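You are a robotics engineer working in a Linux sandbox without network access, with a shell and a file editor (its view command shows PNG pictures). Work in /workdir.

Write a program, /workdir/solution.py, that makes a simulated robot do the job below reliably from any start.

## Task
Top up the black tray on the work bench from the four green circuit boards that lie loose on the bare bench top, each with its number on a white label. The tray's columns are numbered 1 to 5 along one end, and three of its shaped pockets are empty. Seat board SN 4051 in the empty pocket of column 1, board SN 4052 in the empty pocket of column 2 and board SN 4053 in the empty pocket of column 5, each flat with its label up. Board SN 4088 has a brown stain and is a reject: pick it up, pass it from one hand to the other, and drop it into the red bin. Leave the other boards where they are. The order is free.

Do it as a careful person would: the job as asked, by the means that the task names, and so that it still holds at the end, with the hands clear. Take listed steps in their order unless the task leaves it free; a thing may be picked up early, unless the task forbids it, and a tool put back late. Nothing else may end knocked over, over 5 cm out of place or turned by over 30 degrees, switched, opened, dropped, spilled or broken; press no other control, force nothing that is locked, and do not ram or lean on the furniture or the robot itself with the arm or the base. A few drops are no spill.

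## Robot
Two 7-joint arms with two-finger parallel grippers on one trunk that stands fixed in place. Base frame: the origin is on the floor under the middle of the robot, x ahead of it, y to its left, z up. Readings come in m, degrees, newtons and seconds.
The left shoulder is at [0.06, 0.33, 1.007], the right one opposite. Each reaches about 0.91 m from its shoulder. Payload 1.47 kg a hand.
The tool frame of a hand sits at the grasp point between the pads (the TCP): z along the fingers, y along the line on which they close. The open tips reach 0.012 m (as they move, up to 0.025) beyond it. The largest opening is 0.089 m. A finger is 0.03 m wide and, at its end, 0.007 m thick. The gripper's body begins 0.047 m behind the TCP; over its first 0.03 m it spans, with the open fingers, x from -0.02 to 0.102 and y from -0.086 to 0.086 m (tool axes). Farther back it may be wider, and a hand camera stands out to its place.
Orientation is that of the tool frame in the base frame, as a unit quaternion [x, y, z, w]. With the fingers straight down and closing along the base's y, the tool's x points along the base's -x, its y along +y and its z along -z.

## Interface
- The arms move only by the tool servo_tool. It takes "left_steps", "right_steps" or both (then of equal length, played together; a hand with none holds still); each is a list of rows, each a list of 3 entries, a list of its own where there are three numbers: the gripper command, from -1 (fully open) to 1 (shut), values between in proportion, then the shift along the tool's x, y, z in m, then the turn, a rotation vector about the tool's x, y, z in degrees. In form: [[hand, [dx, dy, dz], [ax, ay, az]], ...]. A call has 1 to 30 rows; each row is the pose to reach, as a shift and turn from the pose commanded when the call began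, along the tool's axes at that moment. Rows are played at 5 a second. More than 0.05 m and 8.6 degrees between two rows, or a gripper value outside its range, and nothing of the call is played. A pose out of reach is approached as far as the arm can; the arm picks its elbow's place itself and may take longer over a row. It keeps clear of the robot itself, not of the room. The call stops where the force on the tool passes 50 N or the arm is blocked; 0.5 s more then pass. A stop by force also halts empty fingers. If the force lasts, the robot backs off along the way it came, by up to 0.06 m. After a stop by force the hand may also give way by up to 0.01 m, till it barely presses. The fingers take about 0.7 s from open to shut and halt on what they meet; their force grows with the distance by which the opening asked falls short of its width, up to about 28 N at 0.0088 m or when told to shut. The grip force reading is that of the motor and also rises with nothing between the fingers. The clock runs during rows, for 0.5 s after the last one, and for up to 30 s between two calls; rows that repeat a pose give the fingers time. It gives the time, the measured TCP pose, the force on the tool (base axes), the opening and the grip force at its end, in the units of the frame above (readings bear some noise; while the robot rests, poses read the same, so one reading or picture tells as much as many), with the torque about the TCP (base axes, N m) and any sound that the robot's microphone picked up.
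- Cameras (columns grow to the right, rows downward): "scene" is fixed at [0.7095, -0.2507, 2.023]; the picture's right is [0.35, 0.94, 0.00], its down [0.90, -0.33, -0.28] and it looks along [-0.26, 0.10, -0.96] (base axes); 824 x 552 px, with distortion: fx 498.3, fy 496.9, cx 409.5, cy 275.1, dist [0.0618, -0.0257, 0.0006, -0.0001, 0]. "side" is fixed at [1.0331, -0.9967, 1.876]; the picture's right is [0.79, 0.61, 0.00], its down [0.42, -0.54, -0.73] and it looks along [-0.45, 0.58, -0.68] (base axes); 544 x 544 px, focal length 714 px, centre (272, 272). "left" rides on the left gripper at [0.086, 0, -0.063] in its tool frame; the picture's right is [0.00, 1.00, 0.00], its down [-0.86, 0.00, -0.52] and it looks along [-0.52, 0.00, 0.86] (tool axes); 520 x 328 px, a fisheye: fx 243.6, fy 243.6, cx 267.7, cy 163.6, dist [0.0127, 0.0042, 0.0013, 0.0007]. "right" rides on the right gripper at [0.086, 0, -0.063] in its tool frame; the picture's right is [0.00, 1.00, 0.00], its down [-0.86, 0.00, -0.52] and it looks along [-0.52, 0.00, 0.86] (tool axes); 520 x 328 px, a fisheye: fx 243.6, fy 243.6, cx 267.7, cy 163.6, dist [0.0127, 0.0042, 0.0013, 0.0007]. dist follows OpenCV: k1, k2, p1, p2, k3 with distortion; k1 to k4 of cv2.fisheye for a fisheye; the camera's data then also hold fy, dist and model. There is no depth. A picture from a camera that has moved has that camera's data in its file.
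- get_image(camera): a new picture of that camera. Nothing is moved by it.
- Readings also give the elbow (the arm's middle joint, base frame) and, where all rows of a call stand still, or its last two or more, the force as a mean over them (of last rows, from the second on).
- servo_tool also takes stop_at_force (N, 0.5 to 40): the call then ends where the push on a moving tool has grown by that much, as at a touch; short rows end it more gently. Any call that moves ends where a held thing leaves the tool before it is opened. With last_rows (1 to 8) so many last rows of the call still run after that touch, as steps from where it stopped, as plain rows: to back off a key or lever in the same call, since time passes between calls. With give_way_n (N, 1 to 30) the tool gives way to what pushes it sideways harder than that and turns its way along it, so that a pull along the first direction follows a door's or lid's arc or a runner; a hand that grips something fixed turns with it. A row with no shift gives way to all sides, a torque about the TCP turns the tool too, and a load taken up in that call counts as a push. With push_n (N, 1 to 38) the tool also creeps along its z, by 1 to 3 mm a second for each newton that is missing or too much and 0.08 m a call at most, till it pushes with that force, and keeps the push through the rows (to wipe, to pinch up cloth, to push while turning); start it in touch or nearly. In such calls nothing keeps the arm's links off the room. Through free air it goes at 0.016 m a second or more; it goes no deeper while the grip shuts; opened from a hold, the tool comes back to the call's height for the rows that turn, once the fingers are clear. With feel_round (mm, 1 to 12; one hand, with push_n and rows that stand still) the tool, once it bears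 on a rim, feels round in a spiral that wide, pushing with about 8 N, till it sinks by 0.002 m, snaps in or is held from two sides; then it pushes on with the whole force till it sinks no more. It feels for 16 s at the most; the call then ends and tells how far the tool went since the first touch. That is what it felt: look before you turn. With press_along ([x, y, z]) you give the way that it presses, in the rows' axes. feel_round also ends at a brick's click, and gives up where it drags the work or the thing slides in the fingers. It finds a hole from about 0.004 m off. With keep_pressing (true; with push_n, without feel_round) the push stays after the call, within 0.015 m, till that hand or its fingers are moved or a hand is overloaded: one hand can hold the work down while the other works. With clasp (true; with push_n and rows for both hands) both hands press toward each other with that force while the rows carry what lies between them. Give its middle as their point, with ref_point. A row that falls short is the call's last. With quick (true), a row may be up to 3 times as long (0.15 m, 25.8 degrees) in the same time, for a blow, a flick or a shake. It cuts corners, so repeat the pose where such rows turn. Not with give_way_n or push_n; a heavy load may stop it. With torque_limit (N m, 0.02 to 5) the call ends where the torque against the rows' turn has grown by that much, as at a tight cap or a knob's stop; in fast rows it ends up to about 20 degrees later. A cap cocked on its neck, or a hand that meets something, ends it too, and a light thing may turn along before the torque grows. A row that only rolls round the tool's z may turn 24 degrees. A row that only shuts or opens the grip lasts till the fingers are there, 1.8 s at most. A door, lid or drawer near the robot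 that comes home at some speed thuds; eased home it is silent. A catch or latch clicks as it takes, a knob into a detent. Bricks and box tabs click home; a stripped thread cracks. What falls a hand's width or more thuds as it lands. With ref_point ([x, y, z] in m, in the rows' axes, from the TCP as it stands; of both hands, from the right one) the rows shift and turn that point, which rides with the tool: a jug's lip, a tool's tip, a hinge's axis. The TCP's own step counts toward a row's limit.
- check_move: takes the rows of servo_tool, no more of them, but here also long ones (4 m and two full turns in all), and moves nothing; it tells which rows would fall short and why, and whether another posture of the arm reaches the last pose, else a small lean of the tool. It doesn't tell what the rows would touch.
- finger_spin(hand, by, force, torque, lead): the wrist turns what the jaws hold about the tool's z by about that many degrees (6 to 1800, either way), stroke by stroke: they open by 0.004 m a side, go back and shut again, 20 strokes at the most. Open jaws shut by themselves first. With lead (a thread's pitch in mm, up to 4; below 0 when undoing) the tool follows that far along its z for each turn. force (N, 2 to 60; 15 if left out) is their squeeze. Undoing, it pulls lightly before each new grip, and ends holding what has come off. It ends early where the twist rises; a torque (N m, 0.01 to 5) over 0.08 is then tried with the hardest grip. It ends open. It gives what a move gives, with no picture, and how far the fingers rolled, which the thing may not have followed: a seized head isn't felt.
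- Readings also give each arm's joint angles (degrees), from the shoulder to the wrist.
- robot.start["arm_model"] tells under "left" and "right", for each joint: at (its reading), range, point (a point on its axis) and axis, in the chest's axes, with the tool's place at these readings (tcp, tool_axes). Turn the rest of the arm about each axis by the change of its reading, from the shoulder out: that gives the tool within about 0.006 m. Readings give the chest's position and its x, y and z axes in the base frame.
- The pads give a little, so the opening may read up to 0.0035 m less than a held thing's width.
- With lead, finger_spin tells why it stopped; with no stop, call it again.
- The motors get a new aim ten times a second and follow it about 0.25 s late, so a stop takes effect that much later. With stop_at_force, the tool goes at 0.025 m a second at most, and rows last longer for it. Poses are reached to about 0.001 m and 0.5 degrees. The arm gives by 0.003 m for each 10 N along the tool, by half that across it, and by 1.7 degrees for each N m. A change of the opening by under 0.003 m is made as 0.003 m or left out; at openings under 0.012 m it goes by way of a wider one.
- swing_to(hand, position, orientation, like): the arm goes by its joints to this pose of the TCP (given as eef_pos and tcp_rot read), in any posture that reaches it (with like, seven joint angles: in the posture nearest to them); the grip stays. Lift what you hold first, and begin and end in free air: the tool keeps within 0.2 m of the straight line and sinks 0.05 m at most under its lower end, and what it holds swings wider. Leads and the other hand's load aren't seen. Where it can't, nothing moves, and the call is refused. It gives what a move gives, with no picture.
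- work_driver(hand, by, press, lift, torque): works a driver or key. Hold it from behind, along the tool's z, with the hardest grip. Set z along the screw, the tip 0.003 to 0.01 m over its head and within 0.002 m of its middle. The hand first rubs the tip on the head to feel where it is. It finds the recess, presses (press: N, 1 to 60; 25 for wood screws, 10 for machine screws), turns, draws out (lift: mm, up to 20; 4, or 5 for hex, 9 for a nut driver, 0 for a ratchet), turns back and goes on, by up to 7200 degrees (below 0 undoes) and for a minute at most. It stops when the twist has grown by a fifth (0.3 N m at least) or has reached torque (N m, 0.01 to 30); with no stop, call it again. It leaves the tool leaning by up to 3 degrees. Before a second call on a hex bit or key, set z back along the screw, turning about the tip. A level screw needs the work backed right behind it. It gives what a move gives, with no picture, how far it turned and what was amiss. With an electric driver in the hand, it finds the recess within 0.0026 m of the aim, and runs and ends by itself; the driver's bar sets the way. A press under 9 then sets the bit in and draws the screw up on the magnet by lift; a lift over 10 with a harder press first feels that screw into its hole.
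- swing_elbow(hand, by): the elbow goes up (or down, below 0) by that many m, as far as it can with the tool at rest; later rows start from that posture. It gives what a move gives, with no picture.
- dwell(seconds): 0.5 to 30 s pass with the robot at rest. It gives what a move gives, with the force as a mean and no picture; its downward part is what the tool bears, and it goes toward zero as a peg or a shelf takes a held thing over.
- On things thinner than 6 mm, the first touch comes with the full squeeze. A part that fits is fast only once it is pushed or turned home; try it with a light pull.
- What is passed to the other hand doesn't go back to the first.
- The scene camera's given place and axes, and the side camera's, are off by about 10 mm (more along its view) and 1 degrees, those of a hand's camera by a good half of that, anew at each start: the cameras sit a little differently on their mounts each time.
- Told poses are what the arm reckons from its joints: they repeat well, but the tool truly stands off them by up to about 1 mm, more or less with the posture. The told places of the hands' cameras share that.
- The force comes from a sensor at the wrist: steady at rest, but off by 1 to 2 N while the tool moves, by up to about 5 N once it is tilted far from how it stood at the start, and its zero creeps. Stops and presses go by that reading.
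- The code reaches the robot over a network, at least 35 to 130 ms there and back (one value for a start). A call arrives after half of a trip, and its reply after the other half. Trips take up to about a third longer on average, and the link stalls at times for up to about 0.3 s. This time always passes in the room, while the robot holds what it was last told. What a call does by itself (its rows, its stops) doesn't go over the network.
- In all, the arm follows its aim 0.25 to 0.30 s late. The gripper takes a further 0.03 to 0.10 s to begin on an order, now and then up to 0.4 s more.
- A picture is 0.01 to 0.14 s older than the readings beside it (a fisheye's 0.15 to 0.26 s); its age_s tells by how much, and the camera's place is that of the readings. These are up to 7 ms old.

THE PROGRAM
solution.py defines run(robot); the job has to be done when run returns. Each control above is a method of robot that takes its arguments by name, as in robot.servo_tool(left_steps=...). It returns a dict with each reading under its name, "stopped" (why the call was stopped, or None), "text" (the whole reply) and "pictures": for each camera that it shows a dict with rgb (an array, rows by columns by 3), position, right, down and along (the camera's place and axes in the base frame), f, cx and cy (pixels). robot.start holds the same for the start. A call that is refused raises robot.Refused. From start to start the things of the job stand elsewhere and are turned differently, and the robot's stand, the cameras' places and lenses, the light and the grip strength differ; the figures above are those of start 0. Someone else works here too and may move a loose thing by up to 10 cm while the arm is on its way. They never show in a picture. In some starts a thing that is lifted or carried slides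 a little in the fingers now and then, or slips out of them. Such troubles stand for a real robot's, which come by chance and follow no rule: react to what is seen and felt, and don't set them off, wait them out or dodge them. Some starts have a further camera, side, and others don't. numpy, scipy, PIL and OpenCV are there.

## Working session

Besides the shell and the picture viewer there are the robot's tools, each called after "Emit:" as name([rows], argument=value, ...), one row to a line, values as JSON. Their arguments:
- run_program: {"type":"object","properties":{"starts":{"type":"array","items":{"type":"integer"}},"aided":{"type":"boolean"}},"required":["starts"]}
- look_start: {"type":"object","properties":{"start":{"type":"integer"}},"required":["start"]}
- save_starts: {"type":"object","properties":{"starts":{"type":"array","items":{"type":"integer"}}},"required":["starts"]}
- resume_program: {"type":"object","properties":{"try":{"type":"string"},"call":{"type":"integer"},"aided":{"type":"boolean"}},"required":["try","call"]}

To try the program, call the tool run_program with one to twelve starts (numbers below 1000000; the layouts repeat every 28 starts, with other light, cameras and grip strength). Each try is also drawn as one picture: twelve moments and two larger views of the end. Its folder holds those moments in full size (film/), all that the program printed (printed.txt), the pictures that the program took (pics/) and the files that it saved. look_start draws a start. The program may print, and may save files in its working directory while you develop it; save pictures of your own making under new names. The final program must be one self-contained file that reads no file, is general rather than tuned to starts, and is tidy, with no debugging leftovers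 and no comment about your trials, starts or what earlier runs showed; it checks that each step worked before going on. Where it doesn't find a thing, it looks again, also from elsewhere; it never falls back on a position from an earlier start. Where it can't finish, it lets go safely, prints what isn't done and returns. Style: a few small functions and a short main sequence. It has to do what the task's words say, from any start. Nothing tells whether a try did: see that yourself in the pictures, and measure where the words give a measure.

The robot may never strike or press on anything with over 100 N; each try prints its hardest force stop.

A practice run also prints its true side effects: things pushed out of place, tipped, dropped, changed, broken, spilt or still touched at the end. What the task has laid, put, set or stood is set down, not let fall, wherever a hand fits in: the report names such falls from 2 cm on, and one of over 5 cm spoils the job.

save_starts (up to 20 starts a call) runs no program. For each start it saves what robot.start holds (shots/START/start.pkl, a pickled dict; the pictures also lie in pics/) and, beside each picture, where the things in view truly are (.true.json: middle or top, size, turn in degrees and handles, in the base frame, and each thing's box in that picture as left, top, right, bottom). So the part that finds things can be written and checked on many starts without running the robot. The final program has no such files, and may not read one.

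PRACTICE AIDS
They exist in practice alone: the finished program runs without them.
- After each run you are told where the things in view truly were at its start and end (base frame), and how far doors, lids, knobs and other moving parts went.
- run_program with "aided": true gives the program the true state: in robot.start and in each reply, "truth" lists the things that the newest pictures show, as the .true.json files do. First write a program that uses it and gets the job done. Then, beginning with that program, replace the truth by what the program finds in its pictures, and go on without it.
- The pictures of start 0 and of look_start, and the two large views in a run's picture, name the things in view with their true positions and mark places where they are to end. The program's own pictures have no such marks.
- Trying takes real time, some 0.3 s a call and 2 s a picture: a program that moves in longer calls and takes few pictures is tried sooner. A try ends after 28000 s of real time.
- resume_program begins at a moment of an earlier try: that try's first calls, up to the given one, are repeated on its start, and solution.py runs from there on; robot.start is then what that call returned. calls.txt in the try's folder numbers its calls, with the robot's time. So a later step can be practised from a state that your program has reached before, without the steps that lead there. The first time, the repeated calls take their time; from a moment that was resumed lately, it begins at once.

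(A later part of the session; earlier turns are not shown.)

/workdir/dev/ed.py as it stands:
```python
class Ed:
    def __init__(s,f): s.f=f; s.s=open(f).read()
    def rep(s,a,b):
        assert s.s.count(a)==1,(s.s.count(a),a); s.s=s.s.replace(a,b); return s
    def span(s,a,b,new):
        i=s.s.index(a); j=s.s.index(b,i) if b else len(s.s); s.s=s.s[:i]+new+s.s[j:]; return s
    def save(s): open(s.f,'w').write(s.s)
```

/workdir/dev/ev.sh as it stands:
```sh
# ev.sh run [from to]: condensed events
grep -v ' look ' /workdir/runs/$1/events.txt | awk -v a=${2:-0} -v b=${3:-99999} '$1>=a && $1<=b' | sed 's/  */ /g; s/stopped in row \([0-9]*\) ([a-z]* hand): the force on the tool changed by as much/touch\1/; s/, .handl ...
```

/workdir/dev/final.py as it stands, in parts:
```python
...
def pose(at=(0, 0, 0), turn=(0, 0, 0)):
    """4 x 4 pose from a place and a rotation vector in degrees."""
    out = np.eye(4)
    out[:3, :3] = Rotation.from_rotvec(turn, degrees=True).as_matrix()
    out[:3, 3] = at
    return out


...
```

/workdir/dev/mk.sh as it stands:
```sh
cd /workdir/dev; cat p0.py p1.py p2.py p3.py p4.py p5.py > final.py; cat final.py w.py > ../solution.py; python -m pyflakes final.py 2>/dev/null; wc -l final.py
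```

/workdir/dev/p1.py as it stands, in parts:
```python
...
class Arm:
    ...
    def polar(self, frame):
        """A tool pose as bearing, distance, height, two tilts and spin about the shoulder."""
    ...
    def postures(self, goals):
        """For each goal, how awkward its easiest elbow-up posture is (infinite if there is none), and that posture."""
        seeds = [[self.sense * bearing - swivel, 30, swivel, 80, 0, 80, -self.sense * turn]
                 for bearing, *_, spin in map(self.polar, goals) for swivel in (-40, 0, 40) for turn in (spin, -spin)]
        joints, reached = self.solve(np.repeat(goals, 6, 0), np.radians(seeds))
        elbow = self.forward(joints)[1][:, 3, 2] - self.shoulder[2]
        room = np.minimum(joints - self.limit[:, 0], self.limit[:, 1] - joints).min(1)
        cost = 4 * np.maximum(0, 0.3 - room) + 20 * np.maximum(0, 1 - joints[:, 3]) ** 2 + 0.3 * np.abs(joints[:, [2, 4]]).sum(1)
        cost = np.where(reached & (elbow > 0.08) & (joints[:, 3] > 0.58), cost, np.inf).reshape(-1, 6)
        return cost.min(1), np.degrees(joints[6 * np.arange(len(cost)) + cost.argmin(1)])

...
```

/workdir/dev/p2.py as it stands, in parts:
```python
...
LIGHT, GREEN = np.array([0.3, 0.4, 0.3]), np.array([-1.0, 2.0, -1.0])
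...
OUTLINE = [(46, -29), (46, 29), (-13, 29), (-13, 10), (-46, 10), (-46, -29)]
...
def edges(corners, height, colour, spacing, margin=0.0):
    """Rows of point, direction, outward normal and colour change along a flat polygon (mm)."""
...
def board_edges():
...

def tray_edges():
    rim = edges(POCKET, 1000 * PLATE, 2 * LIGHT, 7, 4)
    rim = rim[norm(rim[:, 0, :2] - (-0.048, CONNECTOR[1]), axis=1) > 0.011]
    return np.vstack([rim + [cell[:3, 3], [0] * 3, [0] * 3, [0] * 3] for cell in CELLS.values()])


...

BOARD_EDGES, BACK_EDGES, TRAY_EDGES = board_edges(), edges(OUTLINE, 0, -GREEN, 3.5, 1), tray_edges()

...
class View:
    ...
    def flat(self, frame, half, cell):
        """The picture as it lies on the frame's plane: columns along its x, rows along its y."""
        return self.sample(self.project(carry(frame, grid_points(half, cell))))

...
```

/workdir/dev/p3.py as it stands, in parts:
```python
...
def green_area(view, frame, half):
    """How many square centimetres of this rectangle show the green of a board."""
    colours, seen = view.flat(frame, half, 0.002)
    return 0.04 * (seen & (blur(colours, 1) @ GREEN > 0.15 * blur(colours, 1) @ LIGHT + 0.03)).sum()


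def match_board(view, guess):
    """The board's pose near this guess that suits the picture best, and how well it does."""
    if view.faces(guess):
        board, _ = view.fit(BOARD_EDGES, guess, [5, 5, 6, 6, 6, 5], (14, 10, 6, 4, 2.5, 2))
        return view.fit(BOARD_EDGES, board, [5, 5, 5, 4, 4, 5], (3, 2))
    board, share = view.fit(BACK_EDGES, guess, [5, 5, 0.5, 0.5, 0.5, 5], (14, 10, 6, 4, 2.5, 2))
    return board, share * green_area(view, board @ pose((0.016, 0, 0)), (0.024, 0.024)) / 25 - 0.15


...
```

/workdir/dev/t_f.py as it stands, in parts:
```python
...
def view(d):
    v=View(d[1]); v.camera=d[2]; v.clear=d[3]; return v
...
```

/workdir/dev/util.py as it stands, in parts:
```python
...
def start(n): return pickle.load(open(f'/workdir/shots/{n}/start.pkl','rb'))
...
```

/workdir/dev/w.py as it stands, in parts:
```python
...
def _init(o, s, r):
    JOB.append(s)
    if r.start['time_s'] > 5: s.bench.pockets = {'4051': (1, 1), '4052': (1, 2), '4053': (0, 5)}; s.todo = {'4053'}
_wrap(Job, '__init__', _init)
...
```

```bash
cd /workdir/dev; python - <<'E'
from ed import Ed
Ed('p2.py').rep('''def tray_edges():''','''def back_edges():
    """The outline of a board that lies upside down, sloping from its connector to its cans."""
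    rim = edges(OUTLINE, 0, -GREEN, 3.5, 1)
    rim[:, 0, 2] = 0.07 * rim[:, 0, 0]
    return rim


def tray_edges():''').rep('''board_edges(), edges(OUTLINE, 0, -GREEN, 3.5, 1), tray_edges()''','''board_edges(), back_edges(), tray_edges()''').save()
Ed('p3.py').rep('''    return board, share * green_area(view, board @ pose((0.016, 0, 0)), (0.024, 0.024)) / 25 - 0.15
''','''    patch = board @ pose((0.016, 0, 0)), (0.024, 0.024)
    return board, share * green_area(view, *patch) / max(8, 0.04 * view.flat(*patch, 0.002)[1].sum()) - 0.15
''').save()
E
grep -n "back_edges\|patch" p*.py | head; sh mk.sh; cat ../runs/020_start202/calls.txt | awk '$0 ~ /19[0-9]\./ || $0 ~ /20[0-9]\./' | head
```

```text
p2.py:70:def back_edges():
p2.py:136:BOARD_EDGES, BACK_EDGES, TRAY_EDGES = board_edges(), back_edges(), tray_edges()
p3.py:23:def likeness(patches, templates, weights):
p3.py:24:    """Weighted correlation of each patch with each template."""
p3.py:25:    patches, templates, weights = (np.reshape(stack, (len(stack), np.size(templates[0]))) for stack in (patches, templates, weights))
p3.py:28:    spread = np.square(patches) @ weights.T - np.square(patches @ weights.T)
p3.py:29:    return patches @ (templates * weights).T / np.sqrt((spread + 2e-4) * (np.square(templates) * weights).sum(1))
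p3.py:42:    patches = np.lib.stride_tricks.sliding_window_view(maps, cover[0].shape, (1, 2))[:, rows, columns]
p3.py:43:    scores = likeness(patches[0], green, np.array([cv2.dilate(one, np.ones((5, 5))) for one in cover]))
p3.py:45:        scores = np.minimum(scores, likeness(patches[1], light, cover ** 4))
1173 final.py
101 190.3 s servo_tool
102 191.7 s servo_tool
103 192.8 s servo_tool
104 192.9 s get_image
105 194.2 s servo_tool
106 194.2 s check_move
107 196.9 s servo_tool
108 198.1 s servo_tool
109 198.2 s check_move
110 201.4 s servo_tool
```

```bash
cd /workdir/dev; sed -i "s/s.todo = {'4053'}/s.todo = {'4053', '4051', '4088'}/" w.py; sh mk.sh
```

```text
1173 final.py
```

Emit:
resume_program(try="020_start202", call=108)

```text
start 202: the program ran to its end; ended at 1107 s after 490 calls; force stops 0; side effects: none; picture: runs/021_start202/film.png
truly, at the start (base frame, m): circuit board middle [0.44, 0.111, 0.887], turned 11.0 degrees; rework bin middle [0.46, -0.485, 0.91], turned 180.0 degrees; circuit board middle [0.536, 0.264, 0.887], turned -96.0 degrees; station tray pocket B1 top [0.61, -0.038, 0.911], turned -90.0 degrees; circuit board middle [0.584, 0.164, 0.887], turned 138.0 degrees; station tray pocket B2 top [0.61, -0.112, 0.911], turned -90.0 degrees; circuit board middle [0.685, -0.571, 0.887], turned 167.0 degrees; station tray pocket A5 top [0.498, -0.332, 0.911], turned -90.0 degrees; circuit board middle [0.498, -0.185, 0.918], turned -91.0 degrees; circuit board middle [0.498, -0.258, 0.918], turned -90.0 degrees; circuit board middle [0.498, -0.111, 0.918], turned -91.0 degrees; circuit board middle [0.498, -0.038, 0.918], turned -90.0 degrees; circuit board middle [0.61, -0.186, 0.918], turned -90.0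 degrees; circuit board middle [0.61, -0.258, 0.918], turned -90.0 degrees; circuit board middle [0.61, -0.332, 0.918], turned -89.0 degrees
truly, at the end (base frame, m): circuit board middle [0.436, -0.48, 0.891], turned -84.0 degrees; rework bin middle [0.459, -0.485, 0.91], turned 180.0 degrees; circuit board middle [0.61, -0.039, 0.918], turned -90.0 degrees; station tray pocket B1 top [0.61, -0.038, 0.911], turned -90.0 degrees; circuit board middle [0.61, -0.112, 0.918], turned -90.0 degrees; station tray pocket B2 top [0.61, -0.112, 0.911], turned -90.0 degrees; circuit board middle [0.497, -0.333, 0.918], turned -90.0 degrees; station tray pocket A5 top [0.498, -0.332, 0.911], turned -90.0 degrees
truly, parts that move: green start button slides from 0 (shut) to 4 (open) mm: -0 at the start, -0 to -0 on the way, -0 at the end; tester power switch turns from 0 (shut) to 90 (open) degrees: 0 at the start, 0 to 0 on the way, 0 at the end; white near button slides from 0 (shut) to 4 (open) mm: -0 at the start, -0 to -0 on the way, -0 at the end; black far button slides from 0 (shut) to 4 (open) mm: -0 at the start, -0 to -0 on the way, -0 at the end; red stop button slides from 0 (shut) to 7 (open) mm: 0 at the start, 0 to 0 on the way, 0 at the end; drive switch turns from 0 (shut) to 90 (open) degrees: 0 at the start, 0 to 0 on the way, 0 at the end; clamp switch turns from 0 (shut) to 90 (open) degrees: 0 at the start, 0 to 0 on the way, 0 at the end; red air valve turns from 0 (shut) to 90 (open) degrees: 0 at the start, 0 to 0 on the way, 0 at the end
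SWING
Setback: it found no way there; nothing moved
SWING
Setback: it found no way there; nothing moved
Setback: the board is not where it was expected
Setback: the board slipped out of the right hand
done 4053 686
Setback: the board slipped out of the left hand
done 4088 862
SWING
Setback: it found no way there; nothing moved
SWING
Setback: it found no way there; nothing moved
done 4051 1097
```

```bash
cd /workdir/dev; sh ev.sh 021_start202; grep -n SWING ../runs/021_start202/events.txt
```

```text
 215.2 survey tray [ 666.4 -183.1 912.1 -0.2 -1.2 179.6] bin [ 459.4 -480.1 881.1 0. 0. 0. ] boards [[419, 199, -78], [537, 264, 173], [772, -501, -156], [766, -465, -96]
 223.2 loose [ 767. -466. 911.] [ 766.7 -489.4 891.9 -149.2 100.6 0. ]
 223.2 SLIDE [ 766.7 -489.4 891.9 -149.2 100.6 0. ] [ 766.7 -534.4 892.1 172.6 -51.1 -0. ]
 229.2 opening right 0.0 [ 0. 0.1 -0.2]
 236.9 STOP right ['slide', 'make_room'] stopped in row 12 (right hand): the force on the tool changed by as mu [ 0.2 -0.3 0.4] [ 0.7647 -0.4976 0.9197] []
 240.7 slid True
 246.4 loose [ 767. -534. 911.] [ 769.3 -528.8 892. -161.7 79. -0. ]
 246.4 SLIDE [ 769.3 -528.8 892. -161.7 79. -0. ] [ 801.1 -560.6 892.1 161.7 -79. -0. ]
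 252.9 opening right 0.0 [-0.4 0.5 -0.3]
 260.5 STOP right ['slide', 'make_room'] stopped in row 12 (right hand): the force on the tool changed by as mu [-0.2 0.1 1.2] [ 0.7696 -0.5359 0.9196] []
 264.2 slid True
 270.8 loose [ 801. -561. 911.] [ 800.8 -559. 892.1 -161.2 79.9 -0. ]
 270.8 PICK right [ 800.8 -559. 892.1 -161.2 79.9 -0. ] 0/-55 1.2 goal [-165.2 402.9 17.3 -88.1 22.5 126. ]
 286.8 opening right 0.0387 [-0.4 -0.1 0.1]
 300.3 STOP right ['turn_over'] stopped in row 14 (right hand): the force on the tool changed by as mu [-0.3 0. 0.5] [ 0.7993 -0.5814 0.9494] []
 314.4 loose [ 829. -587. 911.] [ 813.9 -575.2 880.7 1.8 -2.1 -32.6]
 324.9 read [0.12 0.03 0. 1.23]
 335.3 read [0.32 0.24 0. 1.4 ]
 335.3 IDENT 4053 [ 812.8 -575.9 879.8 1.2 -1.3 -32.7]
 335.3 PICK right [ 812.8 -575.9 879.8 1.2 -1.3 -32.7] 180/-30 4.1 goal [168. 147. 8. -0. -0. 0.]
 354.5 opening right 0.0352 [ 0. -0.1 -0.2]
 355.7 hold change [-1.4 -0.6 3.6 -0.8 8.5 1. ] share 0.43
 356.9 SWING right ['travel', 'convey', 'seat'] [-18.08 0.75 0.95 -8.61 -29.91 164.52] [ 1.15 0.47 0.98 1.4 38.41 -2.21] [ -35.9 42.6 29. 74.9 -42.5 41.9 -139.1]
 364.4 STOP right ['let_go', 'attempt', '<module>'] stopped in row 14 (right hand): the force on the tool changed by as mu [-0.2 0.1 0.6] [ 0.7776 -0.5641 0.9146] []
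 388.2 survey tray [ 665.9 -184.5 911.3 -0.1 -1.2 179.6] bin [ 458.9 -481.5 880.3 0. 0. 0. ] boards [[419, 198, -78], [537, 263, 173], [785, -578, 119]]
 397.9 loose [ 811. -575. 910.] [ 814. -575.4 880.2 1.4 -2. -33. ]
 408.2 read [0.15 0.09 0. 1.27]
 418.5 read [0.25 0.15 0. 1.36]
 418.5 IDENT 4053 [ 813.2 -576.1 879.9 1.1 -1.6 -33.1]
 418.5 PICK right [ 813.2 -576.1 879.9 1.1 -1.6 -33.1] 180/-30 4.1 goal [168. 147. 8. -0. 0. -0.]
 437.8 opening right 0.0348 [-0.4 -0.2 0. ]
 439.0 hold change [-1.5 1.1 1.8 0.7 4.2 -0.8] share 0.44
 443.0 SWING right ['travel', 'convey', 'seat'] [-0.48 0.63 1.05 -2.68 5.38 67.86] [ 1.15 0.47 0.98 1.73 33.8 -0.29] [-166.2 -52. 134.2 31.5 31.9 108.7 -77.2]
 451.0 STOP right ['let_go', 'attempt', '<module>'] stopped in row 11 (right hand): the force on the tool changed by as mu [-0.1 -0.1 0.3] [ 0.7782 -0.5641 0.9187] []
 476.7 survey tray [ 665.8 -183. 911.9 0.1 -1.2 179.9] bin [ 461.8 -480. 880.9 0. 0. 0. ] boards [[417, 198, -78], [534, 264, 173], [788, -576, 125]]
 487.1 loose [ 812. -575. 911.] [ 813.9 -574.8 880.9 0.5 -2.2 -34. ]
 497.6 read [0.19 0.08 0. 1.24]
 497.6 IDENT 4053 [ 813.5 -575.9 879.7 1.3 -1.9 -34.2]
 497.6 PICK right [ 813.5 -575.9 879.7 1.3 -1.9 -34.2] 180/-30 4.1 goal [168. 147. 8. 0. -0. 0.]
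 517.3 opening right 0.0352 [-0.5 -0.2 0. ]
 518.4 TROUBLE the board is not where it was expected ['fit_board', 'check_hold', 'pick']
 521.8 STOP right ['let_go', 'attempt', '<module>'] stopped in row 12 (right hand): the force on the tool changed by as mu [-0.3 0.1 -0.2] [ 0.7774 -0.5631 0.9146] []
 546.7 survey tray [ 666.6 -184. 912.1 -0.5 -1.1 179.6] bin [ 459.6 -481. 881.1 0. 0. 0. ] boards [[420, 198, -78], [537, 263, 173], [787, -577, 137]]
 556.5 ELBOW right 1.096 1.1919 [-73.3 46. 60.5 82.4 -3.6 41.1 -54.5] time_s: 556.5 left_eef_pos: [0.0609, 0.6608, 1.1788] left_tcp_rot: [0.707, 0.707
 559.1 loose [ 813. -575. 911.] [ 813.6 -574.7 882. 0.8 -0.2 -34.4]
 572.4 read [0.12 0.11 0. 1.26]
 580.5 read [0.25 0.14 0. 1.38]
 580.5 IDENT 4053 [ 813.5 -576.7 880. 1.5 -2.2 -34.5]
 580.5 PICK right [ 813.5 -576.7 880. 1.5 -2.2 -34.5] 0/20 4.4 goal [168. 147. 8. 0. -0. -0.]
 594.3 opening right 0.0352 [-0.2 -0.4 0. ]
 595.5 hold change [ 0.2 -0.8 0.3 -0.3 0.2 0.1] share 0.79
 599.4 TROUBLE the board slipped out of the right hand ['travel', 'convey', 'seat']
 599.4 STOP right ['travel', 'convey', 'seat'] stopped in row 10 (right hand): the held thing left the tool; the comm [-0.1 -0.2 -0.2] [ 0.7301 -0.4806 1.0045] []
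 621.7 survey tray [ 665.8 -185. 910.8 -0.2 -1.2 179.3] bin [ 455.8 -482. 879.8 0. 0. 0. ] boards [[755, -495, 5], [421, 198, -78], [538, 263, 173]]
 631.1 loose [ 753. -468. 910.] [ 760. -494.8 881.5 1.1 -1.3 4.3]
 644.4 read [0.55 0.41 0. 1.88]
 644.4 IDENT 4053 [ 759.1 -495.9 879.5 2.1 -1. 4. ]
 644.4 PICK right [ 759.1 -495.9 879.5 2.1 -1. 4. ] -90/20 2.8 goal [168. 147. 8. 0. -0. 0.]
 660.2 opening right 0.0172 [-0.4 -0.2 0. ]
 661.3 hold change [-0.5 0.1 -1.6 1. 0.1 -0.5] share 0.83
 669.5 hold change [-0.3 -1.8 1.8 0.4 0.5 0.2] share 0.81
 669.5 align [ 1.1 -1.7 40.4 0.1 1.7 -0. ]
 671.5 hold change [-0.3 -0. -0.3 -0.2 -0.1 -0. ] share 0.79
 671.5 align [ 0.7 -0.3 24.6 -0.1 0.1 -0.1]
 686.3 read [0.09 0.09 0. 0.92]
 686.3 SEATED 4053 [ 0.7 2.1 -1.1 -0.1 0.4 -0.6]
 686.3 DONE 4053
 692.2 loose [ 755. -495. 909.] None
 705.9 loose [421. 199. 909.] [421.7 197.1 884. 2.9 -1.2 -79.2]
 717.1 read [2.64 2.34 1.96 0. ]
 717.1 IDENT 4088 [420. 196.6 880.7 -0.1 -1.3 -79.1]
 717.1 PICK left [420. 196.6 880.7 -0.1 -1.3 -79.1] 0/0 1.8 goal [150.6 -80.2 76.5 20.4 -41.2 47.2]
 734.3 opening left 0.0348 [-0.5 0.1 0.2]
 735.5 hold change [-0. -0.6 -0.8 -0.7 -0.6 0.2] share 0.68
 737.6 TROUBLE the board slipped out of the left hand ['travel', 'convey', 'hand_over']
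 737.6 STOP left ['travel', 'convey', 'hand_over'] stopped in row 6 (left hand): the held thing left the tool; the comman [-0.2 0. 0.1] [0.4531 0.127 0.9987] []
 759.0 survey tray [ 665.3 -184.5 911. 0.1 -1.1 179.4] bin [ 458.3 -481.5 880. 0. 0. 0. ] boards [[443, 123, -96], [538, 263, 173]]
 766.3 loose [455. 85. 910.] [442.3 122.7 885.1 6.3 -0.7 -92.6]
 792.1 read [2.4 2.12 1.71 0. ]
 792.1 IDENT 4088 [442.4 120.3 880.5 0.5 -0.4 -91.7]
 792.1 PICK left [442.4 120.3 880.5 0.5 -0.4 -91.7] 0/0 1.7 goal [150. 79.6 76.5 36. -35.5 85.3]
 807.8 opening left 0.0348 [-0.5 0.1 0.1]
 809.0 hold change [-0. -0.5 -0.1 1.5 -0.2 0.3] share 0.66
 821.9 hold change [-0.2 -0.4 -1.4 -0.7 2.6 0.3] share 0.66
 828.1 opening right 0.058 [-0.7 0. -0.5]
 839.5 hold change [-0.6 0.3 2.4 -0.1 1.5 0.7] share 0.61
 839.5 PASSED
 861.9 DONE 4088
 876.4 loose [444. 124. 910.] [534.6 262. 878.9 1.3 -1.4 175.1]
 888.6 read [0. 1.6 1.67 3.12]
 888.6 IDENT 4051 [535.8 262.8 880.2 0.3 0.3 174.7]
 888.6 PICK left [535.8 262.8 880.2 0.3 0.3 174.7] 0/-10 3.9 goal [ 56. -147. 8. -0. -0. 0.]
 911.1 opening left 0.0348 [-0.4 -0.3 0.1]
 912.3 hold change [ 0. -0.4 0.6 0.7 -0.1 0.5] share 0.71
 912.3 SWING left ['travel', 'convey', 'seat'] [ -6.69 0.52 0.94 -0.23 -9.57 -178.49] [ -31.48 0.69 1. 5.81 -7.97 -149.92] [ 109.3 -42.9 -87.6 115.9 -50.8 64.7 -144. ]
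 919.5 STOP left ['let_go', 'attempt', '<module>'] stopped in row 11 (left hand): the force on the tool changed by as muc [-0.3 -0.1 0.5] [0.5733 0.2702 0.9134] []
 942.3 survey tray [ 666.8 -184.7 912.1 -0.7 -1.2 179.5] bin [ 459.8 -481.7 881.1 0. 0. 0. ] boards [[538, 263, 173], [409, -479, 11]]
 958.1 loose [537. 264. 911.] [536.7 262.2 879.7 1.8 2. 175.1]
 968.2 read [0. 1.32 1.3 2.77]
 968.2 IDENT 4051 [535.5 263.5 879.9 0.2 1.1 175.1]
 968.2 PICK left [535.5 263.5 879.9 0.2 1.1 175.1] 0/-10 3.9 goal [ 56. -147. 8. 0. -0. 0.]
 987.7 opening left 0.0348 [ 0. -0.2 0.2]
 988.9 hold change [-0.6 -0.6 -0.1 -0. -0.6 1. ] share 0.7
 988.9 SWING left ['travel', 'convey', 'seat'] [ -6.52 0.52 0.94 -0.4 -10.27 -178.2 ] [ -31.46 0.69 1. 6.28 -9.12 -150.12] [ 109.4 -20. -97.6 119.1 -26.3 50.4 -159.6]
 996.4 STOP left ['let_go', 'attempt', '<module>'] stopped in row 12 (left hand): the force on the tool changed by as muc [-0.5 -0.2 0.7] [0.5743 0.2722 0.9144] []
1020.7 survey tray [ 665.8 -184.9 911.7 -0.7 -1.1 179.3] bin [ 455.8 -481.9 880.7 0. 0. 0. ] boards [[542, 263, 173], [407, -478, 11]]
1038.8 loose [538. 265. 911.] [538.5 263.8 882.9 -0.4 -4.6 175.6]
1049.4 read [0. 1.07 1.08 2.55]
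1049.4 IDENT 4051 [536.2 264.5 880.2 -0.1 1.1 175.9]
1049.4 PICK left [536.2 264.5 880.2 -0.1 1.1 175.9] 180/20 3.1 goal [ 56. -147. 8. 0. 0. 0.]
1063.7 opening left 0.0348 [-0.3 -0.4 -0.1]
1064.8 hold change [ 0.1 -0. 0. 0.3 -0.4 -0.2] share 0.73
1069.1 hold change [-0.2 0.2 0.2 -0.3 -0. -0.3] share 0.76
1069.1 align [-2. -2.3 49.3 -1.3 0.3 -1.5]
1071.5 hold change [-0.5 0.2 1.1 0.1 0.2 0.3] share 0.77
1071.5 align [-0.9 0.3 25.3 -0.1 0.1 0.4]
1097.4 read [0. 0.2 0.19 1.6 ]
1097.4 SEATED 4051 [-0.7 -1.9 -0.4 -0.7 -1.1 -0.2]
1097.4 DONE 4051
38: 356.9 SWING right ['travel', 'convey', 'seat', 'handle'] [-18.08   0.75   0.95  -8.61 -29.91 164.52] [ 1.15  0.47  0.98  1.4  38.41 -2.21] [ -35.9   42.6   29.    74.9  -42.5   41.9 -139.1]
55: 443.0 SWING right ['travel', 'convey', 'seat', 'handle'] [-0.48  0.63  1.05 -2.68  5.38 67.86] [ 1.15  0.47  0.98  1.73 33.8  -0.29] [-166.2  -52.   134.2   31.5   31.9  108.7  -77.2]
158: 912.3 SWING left ['travel', 'convey', 'seat', 'handle'] [  -6.69    0.52    0.94   -0.23   -9.57 -178.49] [ -31.48    0.69    1.      5.81   -7.97 -149.92] [ 109.3  -42.9  -87.6  115.9  -50.8   64.7 -144. ]
173: 988.9 SWING left ['travel', 'convey', 'seat', 'handle'] [  -6.52    0.52    0.94   -0.4   -10.27 -178.2 ] [ -31.46    0.69    1.      6.28   -9.12 -150.12] [ 109.4  -20.   -97.6  119.1  -26.3   50.4 -159.6]
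```

```bash
cd /workdir/runs; grep -c SWING 01[4-6]*/events.txt 020*/events.txt | grep -v ':0'; grep -h SWING 01[4-6]*/events.txt 020*/events.txt | sed 's/  */ /g' | cut -c1-220; echo; cat 01[4-6]*/printed.txt 020*/printed.txt | grep Setback | sort | uniq -c | sort -rn; python - <<'E'
import pickle,glob,numpy as np
s=pickle.load(open(sorted(glob.glob('/workdir/shots/*/start.pkl'))[0],'rb'))
print(s['arm_model']['left']['range'])
E
```

```text
014_start9/events.txt:1
015_start100/events.txt:1
 113.9 SWING right ['travel', 'reach', 'look_at', 'step'] [ 23.56 0.64 0.98 5.88 9.46 156.44] [-12.64 0.69 1.02 6.57 -29.27 12.64] [ 14. 59.9 32.7 24.9 -21.4 107.6 -151.2]
 520.5 SWING right ['travel', 'convey', 'seat', 'handle'] [-26.46 0.7 0.99 7.59 -3.72 60.03] [ 6.24 0.48 0.98 1.97 -9.62 -5.77] [-27.4 62.4 -11.8 18. 18.5 96.7 -63.5]

     42 Setback: the board is not where it was expected
     22 Setback: the board slipped out of the left hand
     17 Setback: the board slipped out of the right hand
      5 Setback: something is in the left hand's way
      4 Setback: the board cannot be taken where it lies
      3 Setback: the label cannot be read
      3 Setback: board SN 4053 does not lie flat in its pocket
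      2 Setback: board SN 4053 does not go into its pocket
      1 Setback: board SN 4052 does not go into its pocket
      1 Setback: board SN 4051 does not lie flat in its pocket
[[-175.0, 175.0], [-116.0, 118.0], [-175.0, 175.0], [-3.0, 181.0], [-175.0, 175.0], [-95.0, 178.0], [-175.0, 175.0]]
```

```bash
cd /workdir/dev; cat t_plan.py; cat t_mv.py | head -60; cat t_ls.py | head -20
```

```text
from lib import *
import sys,time
class R: pass
class Stop(Exception): pass
def one(n):
    r=R(); r.start=start(n); job=Job(r); b,v,T=scenebench(n,job.bench)
    boards=sorted([x for x in trueboards(T) if x[2,3]<.89],key=lambda x:carry(inv(b.tray),x[:3,3])[1]); out=[]; t0=time.time()
    def pick(p): 
        g=inv(b.tray)@p.goal
        raise Stop(f"{p.arm.name[0]} {round(heading(p.grip)):4d}/{round(np.degrees(np.arcsin(p.grip[2,0]))):3d} {p.cost:4.1f}"+(f" at {six(g)[:2]} y{round(heading(p.goal))} p{round(np.degrees(np.arcsin(g[2,0])))}" if num=='4088' else ''))
    def hover(arm,board,grip,opening): raise Stop(f"SLIDE {arm.name[0]} {round(np.degrees(np.arcsin((board@grip)[2,0])))}")
    job.pick=pick; job.hover=hover
    for B,num in zip(boards,('4088','4051','4051','4053')):
        job.identify=lambda x:(x,num); b.boards=boards if num!='4088' else []
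        try: job.handle(B)
        except (Stop,Trouble) as e: out.append(f'{num[2:]} {e}'.ljust(18))
    return f'{n:2d} '+' | '.join(out[::-1])+f' {time.time()-t0:.0f}s'
from multiprocessing import Pool
for line in Pool(4).map(one,list(map(int,sys.argv[1:])) or range(28)): print(line)
from lib import *
import sys,time
class R: pass
class Stop(Exception): pass
def one(n):
    r=R(); r.start=start(n); job=Job(r); b,v,T=scenebench(n,job.bench)
    boards=sorted([x for x in trueboards(T) if x[2,3]<.89],key=lambda x:carry(inv(b.tray),x[:3,3])[1]); out=[]; t0=time.time()
    def pick(p): raise Stop(f"{p.arm.name[0]}{round(heading(p.grip))}/{round(np.degrees(np.arcsin(p.grip[2,0])))}:{p.cost:.0f}")
    def hover(arm,board,grip,opening): raise Stop(f"SL{arm.name[0]}{round(np.degrees(np.arccos(-(board@grip)[2,2])))}")
    job.pick=pick; job.hover=hover; b.boards=[]
    B0=boards[3]; arm=min(job.arms,key=lambda a:a.polar(B0)[1]); be=arm.polar(B0)[0]; rng=np.random.default_rng(n)
    for a in (-60,-30,0,30,60):
        B=pose(B0[:3,3]+.1*np.array([np.cos(np.radians(be+a)),np.sin(np.radians(be+a)),0]),(0,0,heading(B0)+rng.uniform(-20,20)))
        if b.gaps(carry(B,BOARD_CORNERS)).max(1)[2:].min()<.005: out.append('-'.ljust(18)); continue
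        job.identify=lambda x:(x,'4053')
        try: job.handle(B)
        except Stop as e: out.append(f'{arm.polar(B)[1]:.2f} {e}'.ljust(18))
        except Trouble as e: out.append(f'{arm.polar(B)[1]:.2f} NONE'.ljust(18))
    return f'{n:2d} '+' | '.join(out)+f' {time.time()-t0:.0f}s'
from multiprocessing import Pool
for line in Pool(2).map(one,list(map(int,sys.argv[1:])) or range(28)): print(line)
from lib import *
import sys,re
def viewof(e):
    t,c,p,rd,_=e; v=View(p,rd['mount']); v.hide(toolof(rd,c),hand_blocks(rd[c+'_opening'])[:4]); return v
def ncc(view,board):
    cell=0.0015; green,light,cover=board_templates(cell,360,view.faces(board)); rim=len(cover[0])//2
    colours,seen=view.flat(board@pose(PCB*UP),(rim*cell,)*2,cell/2); colours=blur(colours*seen[...,None],1)[::2,::2]
    g=colours@GREEN/(blur(colours@LIGHT,6)+.1); l=colours@LIGHT
    return likeness([g],green,[cv2.dilate(cover[0],np.ones((9,9)))])[0,0], likeness([l],light,cover**4)[0,0]
if __name__=='__main__':
  run=sys.argv[1]; L=log(run); E=open(f'/workdir/runs/{run}/events.txt').read().split('\n')
  b=Bench(); b.pockets={'4051':(1,1),'4052':(1,2),'4053':(0,5)}
  for k,l in enumerate(E):
    if ' loose ' not in l: continue
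    i=int(E[k-1].split()[2])
    if i>int(sys.argv[2]): break
    at=np.array(re.findall(r'-?\d+\.',l.split('loose')[1].split(']')[0]),float)/1000
    v=viewof(L[i]); b.tray=L[i][3]['tray']; print(i,at)
    fits=[(match_board(v,g),j) for j,p in enumerate(b.planes(at)) if v.faces(p)==(p[2,2]>0) for g in spot_boards(v,p,(.14,.14),.4)]
    for (B,s),j in sorted(fits,key=lambda f:-f[0][1]):
```

```bash
cd /workdir/dev; nproc; python t_plan.py > /tmp/plan_before.txt; python - <<'E'
from ed import Ed
Ed('p1.py').rep('''        seeds = [[self.sense * bearing - swivel, 30, swivel, 80, 0, 80, -self.sense * turn]
                 for bearing, *_, spin in map(self.polar, goals) for swivel in (-40, 0, 40) for turn in (spin, -spin)]
''','''        bearings, *_, spins = np.transpose([self.polar(goal) for goal in goals])
        seeds = [[self.sense * bearing - swivel, 30, swivel, 80, 0, 80, -self.sense * turn]
                 for bearing, spin in zip(bearings, spins) for swivel in (-40, 0, 40) for turn in (spin, -spin)]
''').rep('''        return cost.min(1), np.degrees(joints[6 * np.arange(len(cost)) + cost.argmin(1)])''','''        twisted = np.maximum(0, np.abs(spins) - 130) / 25
        return cost.min(1) + twisted, np.degrees(joints[6 * np.arange(len(cost)) + cost.argmin(1)])''').save()
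E
python t_plan.py > /tmp/plan_after.txt; diff <(sed 's/ [0-9]*s$//' /tmp/plan_before.txt) <(sed 's/ [0-9]*s$//' /tmp/plan_after.txt)
```

```text
2
1,3c1,3
<  0 53 r  -90/ 20  2.4 | 51 l   90/ 10  1.4 | 51 l    0/-10  0.7 | 88 l    0/  0  1.5 at [150.  80.] y-70 p45
<  1 53 r  180/ 20  2.8 | 51 SLIDE l -15     | 51 SLIDE l 30      | 88 l    0/  0  1.6 at [150. -80.] y-130 p45
<  2 53 r  -90/ 20  2.8 | 51 l    0/  0  1.9 | 51 l  -90/  0  1.5 | 88 l    0/  0  1.4 at [150.   0.] y-50 p45
---
>  0 53 r  -90/ 20  2.4 | 51 l   90/ 10  1.4 | 51 r  -90/ 20  2.1 | 88 l    0/  0  1.5 at [150.  80.] y-70 p45
>  1 53 r  180/ 20  2.8 | 51 SLIDE l 15      | 51 SLIDE l 30      | 88 l   90/  0  2.6 at [150. -80.] y-130 p45
>  2 53 r  -90/ 20  2.8 | 51 l  180/  0  2.4 | 51 l   90/ 20  2.1 | 88 l    0/  0  1.7 at [150.   0.] y-50 p45
5,6c5,6
<  4 53 r  180/ 10  2.5 | 51 l    0/-10  1.4 | 51 l  180/ 20  3.2 | 88 l    0/  0  1.6 at [150.  80.] y-70 p45
<  5 53 r  -90/  0  1.1 | 51 SLIDE r 15      | 51 l    0/-10  1.9 | 88 l    0/  0  1.0 at [150.   0.] y-50 p45
---
>  4 53 r  180/ 10  2.5 | 51 l   90/ 20  2.7 | 51 l  180/ 20  3.2 | 88 l    0/  0  1.6 at [150.  80.] y-70 p45
>  5 53 r   90/  0  1.1 | 51 SLIDE r 15      | 51 l    0/-10  3.3 | 88 l    0/  0  1.0 at [150.   0.] y-50 p45
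8,24c8,24
<  7 53 r  -90/ 20  2.0 | 51 l   90/  0  1.1 | 51 l    0/-30  3.5 | 88 l    0/  0  1.6 at [150. -80.] y-130 p45
<  8 53 SLIDE r 30      | 51 l   90/ 10  1.4 | 51 l    0/-20  1.5 | 88 l    0/  0  1.6 at [150.  80.] y-70 p45
<  9 53 r  -90/ 30  3.4 | 51 l    0/-10  1.2 | 51 l    0/-10  0.6 | 88 l    0/  0  1.7 at [150.  80.] y-70 p45
< 10 53 r    0/ 30  3.2 | 51 l   90/-10  2.3 | 51 l   90/  0  1.4 | 88 l    0/  0  1.5 at [150. -80.] y-130 p45
< 11 53 r    0/ 10  4.2 | 51 l    0/-20  1.4 | 51 l   90/ 20  2.8 | 88 l  -90/  0  3.8 at [150.  80.] y-70 p45
< 12 53 r  -90/ 10  1.4 | 51 l    0/-10  0.7 | 51 l    0/-10  0.8 | 88 l    0/  0  1.5 at [150.  80.] y-70 p45
< 13 53 r    0/ 10  0.8 | 51 l   90/  0  1.0 | 51 l  180/ 20  3.2 | 88 l    0/  0  1.1 at [150. -80.] y-130 p45
< 14 53 r    0/ 10  2.0 | 51 l    0/  0  0.9 | 51 l   90/ 20  2.0 | 88 l    0/  0  1.3 at [150. -80.] y-130 p45
< 15 53 r    0/-20  2.5 | 51 r  -90/  0  1.0 | 51 l    0/-20  1.3 | 88 l    0/  0  1.4 at [150.  80.] y-70 p45
< 16 53 r   90/ 10  5.7 | 51 l   90/ 10  1.4 | 51 l    0/-10  0.7 | 88 l    0/  0  1.5 at [150.  80.] y-70 p45
< 17 53 r   90/  0  1.1 | 51 SLIDE l -15     | 51 l    0/-20  1.5 | 88 l    0/  0  1.5 at [150. -80.] y-130 p45
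< 18 53 r   90/ 10  1.4 | 51 l    0/-20  3.7 | 51 l    0/-20  1.4 | 88 l    0/  0  1.6 at [150.  80.] y-70 p45
< 19 53 r    0/ 20  3.8 | 51 r    0/  0  1.0 | 51 r   90/-10  1.9 | 88 l    0/  0  5.1 at [150.  80.] y-70 p45
< 20 53 l   90/ 40  4.8 | 51 SLIDE l 30      | 51 l   90/-10  2.0 | 88 l  -90/-10  7.6 at [150.  80.] y-130 p45
< 21 53 r    0/ 20  1.9 | 51 l    0/-10  1.2 | 51 l  -90/ 20  3.5 | 88 l    0/  0  1.3 at [150. -80.] y-130 p45
< 22 53 r   90/ 30  3.0 | 51 l    0/-10  0.7 | 51 l    0/-10  0.7 | 88 l    0/  0  1.5 at [150.  80.] y-70 p45
< 23 53 r   90/ 20  2.0 | 51 l   90/ 20  2.5 | 51 SLIDE l -15     | 88 l    0/  0  1.5 at [150. -80.] y-130 p45
---
>  7 53 r  -90/ 20  2.0 | 51 l  -90/  0  1.1 | 51 l  180/ 30  5.5 | 88 l   90/ 10  2.2 at [150. -80.] y-150 p45
>  8 53 SLIDE r 30      | 51 l   90/ 10  1.4 | 51 l   90/ 20  2.2 | 88 l    0/  0  1.6 at [150.  80.] y-70 p45
>  9 53 r  -90/ 30  3.4 | 51 l   90/ 10  1.5 | 51 l   90/ 10  1.5 | 88 l   90/ 10  2.3 at [150. -80.] y-150 p45
> 10 53 r  -90/ 30  3.2 | 51 l  -90/ 10  4.1 | 51 l   90/  0  1.4 | 88 l    0/  0  1.6 at [150. -80.] y-130 p45
> 11 53 r   90/ 30  7.4 | 51 l   90/ 20  2.7 | 51 l   90/ 20  2.8 | 88 l  -90/  0  3.8 at [150.  80.] y-70 p45
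> 12 53 r  -90/ 10  1.4 | 51 l   90/ 10  1.3 | 51 l   90/ 20  1.9 | 88 l    0/  0  1.5 at [150.  80.] y-70 p45
> 13 53 r    0/ 10  2.7 | 51 l   90/  0  1.0 | 51 l  180/ 20  3.2 | 88 l    0/  0  1.1 at [150. -80.] y-130 p45
> 14 53 r   90/ 10  2.0 | 51 l  180/  0  2.4 | 51 l   90/ 20  2.0 | 88 l    0/  0  1.3 at [150. -80.] y-130 p45
> 15 53 r  180/ 20  2.9 | 51 r  -90/  0  1.0 | 51 l   90/ 20  2.6 | 88 l    0/  0  1.4 at [150.  80.] y-70 p45
> 16 53 r   90/ 10  5.7 | 51 l   90/ 10  1.4 | 51 l   90/ 10  1.4 | 88 l    0/  0  1.5 at [150.  80.] y-70 p45
> 17 53 r   90/  0  1.1 | 51 SLIDE l 30      | 51 l  180/ 20  3.3 | 88 l    0/  0  1.9 at [150. -80.] y-130 p45
> 18 53 r   90/ 10  1.4 | 51 r  -90/ 30  4.3 | 51 l    0/-20  3.3 | 88 l    0/  0  1.6 at [150.  80.] y-70 p45
> 19 53 r    0/ 20  7.6 | 51 r  -90/  0  1.2 | 51 r  -90/ 20  3.1 | 88 l    0/  0  5.1 at [150.  80.] y-70 p45
> 20 53 l   90/ 40  4.8 | 51 SLIDE l 15      | 51 l   90/-10  2.0 | 88 SLIDE l 15     
> 21 53 r  -90/ 20  2.2 | 51 l  180/ 10  2.7 | 51 l  -90/ 20  3.5 | 88 l    0/  0  1.4 at [150. -80.] y-130 p45
> 22 53 r   90/ 30  3.0 | 51 l   90/ 10  1.6 | 51 l   90/ 20  2.1 | 88 l    0/  0  1.5 at [150.  80.] y-70 p45
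> 23 53 r   90/ 20  2.0 | 51 l   90/ 20  2.5 | 51 SLIDE l 0       | 88 l    0/  0  1.5 at [150. -80.] y-130 p45
27,28c27,28
< 26 53 r  -90/ 30  3.2 | 51 l    0/  0  1.1 | 51 l   90/  0  2.8 | 88 l    0/  0  1.4 at [150.   0.] y-50 p45
< 27 53 r  180/ 40  4.8 | 51 SLIDE l 0       | 51 l    0/-20  2.4 | 88 l    0/  0  1.5 at [150.  80.] y-70 p45
---
> 26 53 r  -90/ 30  3.2 | 51 l   90/  0  1.1 | 51 r  -90/ 40  4.5 | 88 l    0/  0  1.4 at [150.   0.] y-50 p45
> 27 53 r  180/ 40  4.8 | 51 SLIDE l 0       | 51 l    0/-20  4.2 | 88 l    0/  0  1.5 at [150.  80.] y-70 p45
```

```bash
cd /workdir/dev; sed -i 's|np.abs(spins) - 130) / 25|np.abs(spins) - 158) / 10|' p1.py; python t_plan.py > /tmp/plan_after.txt; diff <(sed 's/ [0-9]*s$//' /tmp/plan_before.txt) <(sed 's/ [0-9]*s$//' /tmp/plan_after.txt) | grep '^[<>]' | sort -k2,2n -s
```

```text
<  1 53 r  180/ 20  2.8 | 51 SLIDE l -15     | 51 SLIDE l 30      | 88 l    0/  0  1.6 at [150. -80.] y-130 p45
>  1 53 r  180/ 20  2.8 | 51 SLIDE r 30      | 51 SLIDE l 30      | 88 l    0/  0  1.6 at [150. -80.] y-130 p45
< 10 53 r    0/ 30  3.2 | 51 l   90/-10  2.3 | 51 l   90/  0  1.4 | 88 l    0/  0  1.5 at [150. -80.] y-130 p45
> 10 53 r  -90/ 30  3.2 | 51 l   90/-10  2.7 | 51 l   90/  0  1.4 | 88 l    0/  0  1.5 at [150. -80.] y-130 p45
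< 11 53 r    0/ 10  4.2 | 51 l    0/-20  1.4 | 51 l   90/ 20  2.8 | 88 l  -90/  0  3.8 at [150.  80.] y-70 p45
> 11 53 r    0/ 10  7.0 | 51 l    0/-20  1.4 | 51 l   90/ 20  2.8 | 88 l  -90/  0  3.8 at [150.  80.] y-70 p45
< 14 53 r    0/ 10  2.0 | 51 l    0/  0  0.9 | 51 l   90/ 20  2.0 | 88 l    0/  0  1.3 at [150. -80.] y-130 p45
> 14 53 r   90/ 10  2.0 | 51 l    0/  0  1.1 | 51 l   90/ 20  2.0 | 88 l    0/  0  1.3 at [150. -80.] y-130 p45
< 15 53 r    0/-20  2.5 | 51 r  -90/  0  1.0 | 51 l    0/-20  1.3 | 88 l    0/  0  1.4 at [150.  80.] y-70 p45
> 15 53 r  180/ 20  2.9 | 51 r  -90/  0  1.0 | 51 l    0/-20  1.3 | 88 l    0/  0  1.4 at [150.  80.] y-70 p45
< 17 53 r   90/  0  1.1 | 51 SLIDE l -15     | 51 l    0/-20  1.5 | 88 l    0/  0  1.5 at [150. -80.] y-130 p45
> 17 53 r   90/  0  1.1 | 51 SLIDE r 30      | 51 l    0/-20  2.0 | 88 l    0/  0  1.5 at [150. -80.] y-130 p45
< 19 53 r    0/ 20  3.8 | 51 r    0/  0  1.0 | 51 r   90/-10  1.9 | 88 l    0/  0  5.1 at [150.  80.] y-70 p45
> 19 53 r    0/ 20  7.6 | 51 r    0/  0  1.0 | 51 r   90/-10  1.9 | 88 l    0/  0  5.1 at [150.  80.] y-70 p45
< 20 53 l   90/ 40  4.8 | 51 SLIDE l 30      | 51 l   90/-10  2.0 | 88 l  -90/-10  7.6 at [150.  80.] y-130 p45
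> 20 53 l   90/ 40  4.8 | 51 SLIDE l 15      | 51 l   90/-10  2.0 | 88 l  -90/-10  7.6 at [150.  80.] y-130 p45
< 21 53 r    0/ 20  1.9 | 51 l    0/-10  1.2 | 51 l  -90/ 20  3.5 | 88 l    0/  0  1.3 at [150. -80.] y-130 p45
> 21 53 r  -90/ 20  2.2 | 51 l    0/  0  1.9 | 51 l  -90/ 20  3.5 | 88 l    0/  0  1.3 at [150. -80.] y-130 p45
< 26 53 r  -90/ 30  3.2 | 51 l    0/  0  1.1 | 51 l   90/  0  2.8 | 88 l    0/  0  1.4 at [150.   0.] y-50 p45
> 26 53 r  -90/ 30  3.2 | 51 l    0/  0  1.1 | 51 l   90/  0  3.0 | 88 l    0/  0  1.4 at [150.   0.] y-50 p45
```

```bash
cd /workdir/dev; sh mk.sh; awk 'length>125{print FILENAME":"FNR": "length}' p?.py | wc -l; awk 'length>120{print FILENAME":"FNR": "$0}' p?.py
```

```text
1175 final.py
37
p1.py:52:         return pose((*self.shoulder[:2], height), bearing * UP) @ pose((distance, 0, 0), (roll, pitch, 0)) @ pointing_down(spin)
p1.py:76:             step = (slope @ np.linalg.solve(slope.transpose(0, 2, 1) @ slope + 2e-4 * np.eye(6), error[..., None]))[..., 0]
p1.py:88:         cost = 4 * np.maximum(0, 0.3 - room) + 20 * np.maximum(0, 1 - joints[:, 3]) ** 2 + 0.3 * np.abs(joints[:, [2, 4]]).sum(1)
p1.py:112:         """Straight move; with touch it ends at that force, and the lighter that is, the slower it goes. Tells whether it got there."""
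p1.py:180:                   orientation=Rotation.from_matrix(end[:3, :3]).as_quat().tolist(), like=self.postures([end])[1][0].tolist())
p1.py:206:         guesses = [self.tool @ pivot @ pose(turn=(0, droop, 0)) @ inv(pivot) @ self.held for droop in (0, -10, 10, -22, 22)]
p2.py:45:            "8": [0, 1, 7, 4, 9, 10, 6, 16, 0, 18, -6, 16, -9, 10, -7, 4, 7, -1, 10, -8, 7, -15, 0, -18, -7, -15, -10, -8, -7, -1, 0, 1]}
p2.py:65:                          ("diode", GREEN), ("fuse", GREEN), ("pad", np.array([-1.5, 0.5, 1])), ("other pad", np.array([-1.5, 0.5, 1]))):
p2.py:123:     blocks.append([(x, y, z) for width, z in ((0.022, -0.047), (0.05, -0.22)) for x in (-width, width) for y in (-0.05, 0.05)])
p2.py:133:     return np.concatenate([blocks] + [blocks[:, one] * k + blocks[:, other] * (1 - k) for k in (0.3, 0.7)], 1).reshape(-1, 3)
p2.py:184:         return cv2.remap(self.rgb, pixels, None, cv2.INTER_CUBIC), cv2.remap(self.clear, pixels, None, cv2.INTER_NEAREST) > 0
p2.py:198:         at, ahead, outside = (self.project(carry(frame, model[:, 0] + 0.001 * way)) for way in (0, model[:, 1], model[:, 2]))
p2.py:225:             across = [(self.project(carry(placed(change + d), model[:, 0])) * normal).sum(1) for d in np.vstack([np.zeros(6), 0.1 * np.eye(6)])]
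p3.py:11:     for corners, colour in [(OUTLINE, (1, 0.65, 1))] + [(corners, (0, light, 1)) for corners, _, light in PARTS.values() if label_side]:
p3.py:25:     patches, templates, weights = (np.reshape(stack, (len(stack), np.size(templates[0]))) for stack in (patches, templates, weights))
p3.py:69:     warp = cv2.estimateAffinePartial2D(cells[filled, :2].copy(), places[nearest[filled], :2].copy(), ransacReprojThreshold=0.012)[0]
p3.py:83:     scores = np.array([cv2.filter2D(red, -1, np.float32(box_gap(around, pose(turn=turn * UP), BIN)[0] < 0), borderType=cv2.BORDER_CONSTANT) for turn in turns])
p3.py:95:         guesses = [rough @ pose((0.009 * x, 0.012 * y, 0)) for x in range(-along, along + 1) for y in range(-across, across + 1)]
p3.py:96:         tray, share = max((view.fit(rims, guess, [8, 8, 15, 1, 1, 2], (10, 6, 4, 2.5, 2)) for guess in guesses), key=lambda fit: fit[1])
p3.py:135:         cv2.polylines(ink, [np.reshape(STROKES[digit], (-1, 2)) + (x, 31) for digit, x in zip(number[1:], (19, 52, 85))], False, 1, 4)
p3.py:136:         match = max(cv2.matchTemplate(np.float32(-label @ LIGHT), blur(ink, width)[5:-5, 12:-4], cv2.TM_CCOEFF_NORMED).max() for width in (2.5, 3.5, 4.5, 6))
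p3.py:146:         empty = [row for row, place in enumerate(places) if view.sees(place[None, :3, 3]) and green_area(view, place, (0.024, 0.024)) < 1.2]
p4.py:35:             if np.all(np.abs(carry(inv(self.tray @ place) @ board, BOARD_CORNERS[::2]) - BOARD_CORNERS[::2]) < (slack + 0.004, slack + 0.004, slack)):
p4.py:43:         self.boards = [board for board in spot_boards(view, ground, MAP_HALF) if box_gap(board[:3, 3], self.foot, TRAY)[0] > 0]
p4.py:48:         for frame, size, margin in [(self.foot, TRAY, 0.03), (self.bin, BIN, 0.025)] + [(board, BOARD, 0.012) for board in self.boards]:
p4.py:52:         sharp = (cv2.morphologyEx(shade, cv2.MORPH_GRADIENT, np.ones((3, 3))) > 0.17) & (cv2.dilate(tint, np.ones((5, 5))) < 0.2)
p4.py:63:         """How far the points keep, sideways and upward, from the top, the tray's plate, its walls and each other thing."""
p4.py:64:         cells = ((carry(inv(self.ground), points)[..., :2].clip(np.negative(MAP_HALF), MAP_HALF) + MAP_HALF) / MAP_CELL).round().astype(int)
p4.py:66:         return np.array([(0 * height - 1, height), box_gap(points, self.foot, (*TRAY[:2], SEAT + PLATE)), box_gap(points, self.foot, TRAY, 0.012),
p4.py:68:                          box_gap(points, self.bin, BIN, 0.004)] + [box_gap(points, board, BOARD) for board in self.boards])
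p4.py:71:         """The poses, shifted so that the held board goes by this point and passes just safely over what is in its way."""
p4.py:75:         tools[:, :2, 3] += np.transpose([np.interp(np.linspace(0, far[-1], len(tools)), far, line) for line in corners.T]) - middles
p4.py:99:         """Planes near this point on which a board may lie: flat on something, upside down, or leaning on the tray's wall."""
p4.py:123:         places = np.array([(*board[:2, 3] + distance * np.array([np.cos(a), np.sin(a)]), support) for distance in distances for a in np.arange(8) * np.pi / 4])
p4.py:141:     return pose(point) @ pointing_down(yaw) @ pose((shift, 0, 0), (0, lean, 0)) @ pose((-corner, 0, -tip_reach(opening)))
p4.py:153:     return np.array([place @ pose(-carry(turn, BOARD_CORNERS)[:, 2].min() * UP) @ turn for place in places for turn in turns])
p5.py:31:         costs = self.bench.tightness(np.array([carry(tool, hand_points(opening)) for tool, opening in zip(tools, np.broadcast_to(openings, shape).flat)]))
p5.py:42:         views = [(distance, aimed(at, distance, yaw, lean)) for distance in distances for yaw in range(0, 360, 24) for lean in (-10, 0, 15, 30, 45)]
p5.py:43:         distances, tools = zip(*[view for view in views if carry(view[1], hand_points(0.089))[:, 2].min() > at[2] + 0.02])
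p5.py:44:         side, choice = self.easiest([self.strain(arm, tools, 0.089) + (10 * np.array(distances)) ** 4 + [1.5 * far + abs(spin) / 400 for _, far, *_, spin in map(arm.polar, tools)]
p5.py:54:         """A picture of the whole bench, by this arm's camera or else the scene camera, and roughly where it shows the tray."""
p5.py:83:         seen = sorted((board[:3, 3] for board in bench.boards), key=lambda at: box_gap(at, bench.foot, TRAY)[0] + self.chance.uniform(0, 0.02 * self.setbacks))
p5.py:84:         elsewhere = carry(tray, [(0.12, -0.1, 0), (0.12, 0.1, 0), (0.16, -0.3, 0), (-0.05, 0.3, 0), (0.16, -0.55, 0), (-0.05, 0.1, 0), (0.16, 0.3, 0), (-0.15, 0.45, 0)])
p5.py:122:         goals = stances(places, 90 * (taker is self.arms[0]) - 90 * (taker is self.arms[1]) + np.arange(-60, 61, 20), (-25, -45))
p5.py:131:             return stances([place for place, _ in self.bench.free_places(board, (0.04, 0.1))[:3]] or [board], range(0, 360, 30), (-70, 70)), 0
p5.py:142:         starts = self.strain(arm, poses[:, None] @ grips, widths + 0.016) + self.bench.blindness(poses, grips) + costs + extra[:, None]
p5.py:147:         ends = self.strain(arm, goals @ grips[good, None], widths[good, None] + 0.01) + self.bench.blindness(goals, grips[good]).T + costs
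p5.py:164:         """Slides the board to the goal under a finger tip, if that costs less than it is worth; tells whether it did."""
p5.py:210:         arm.travel(goal @ inv(arm.held), carry(tray, carry(inv(tray), (arm.tool @ arm.held)[:3, 3]).clip((0, -0.13, 0), (0.168, 0.13, 0))))
p5.py:276:             return tools[self.easiest(self.strain(arm, tools, 0.068) + costs + [gap(arm.tool, tool)[1] / 90 for tool in tools], "reach the bin")]
```

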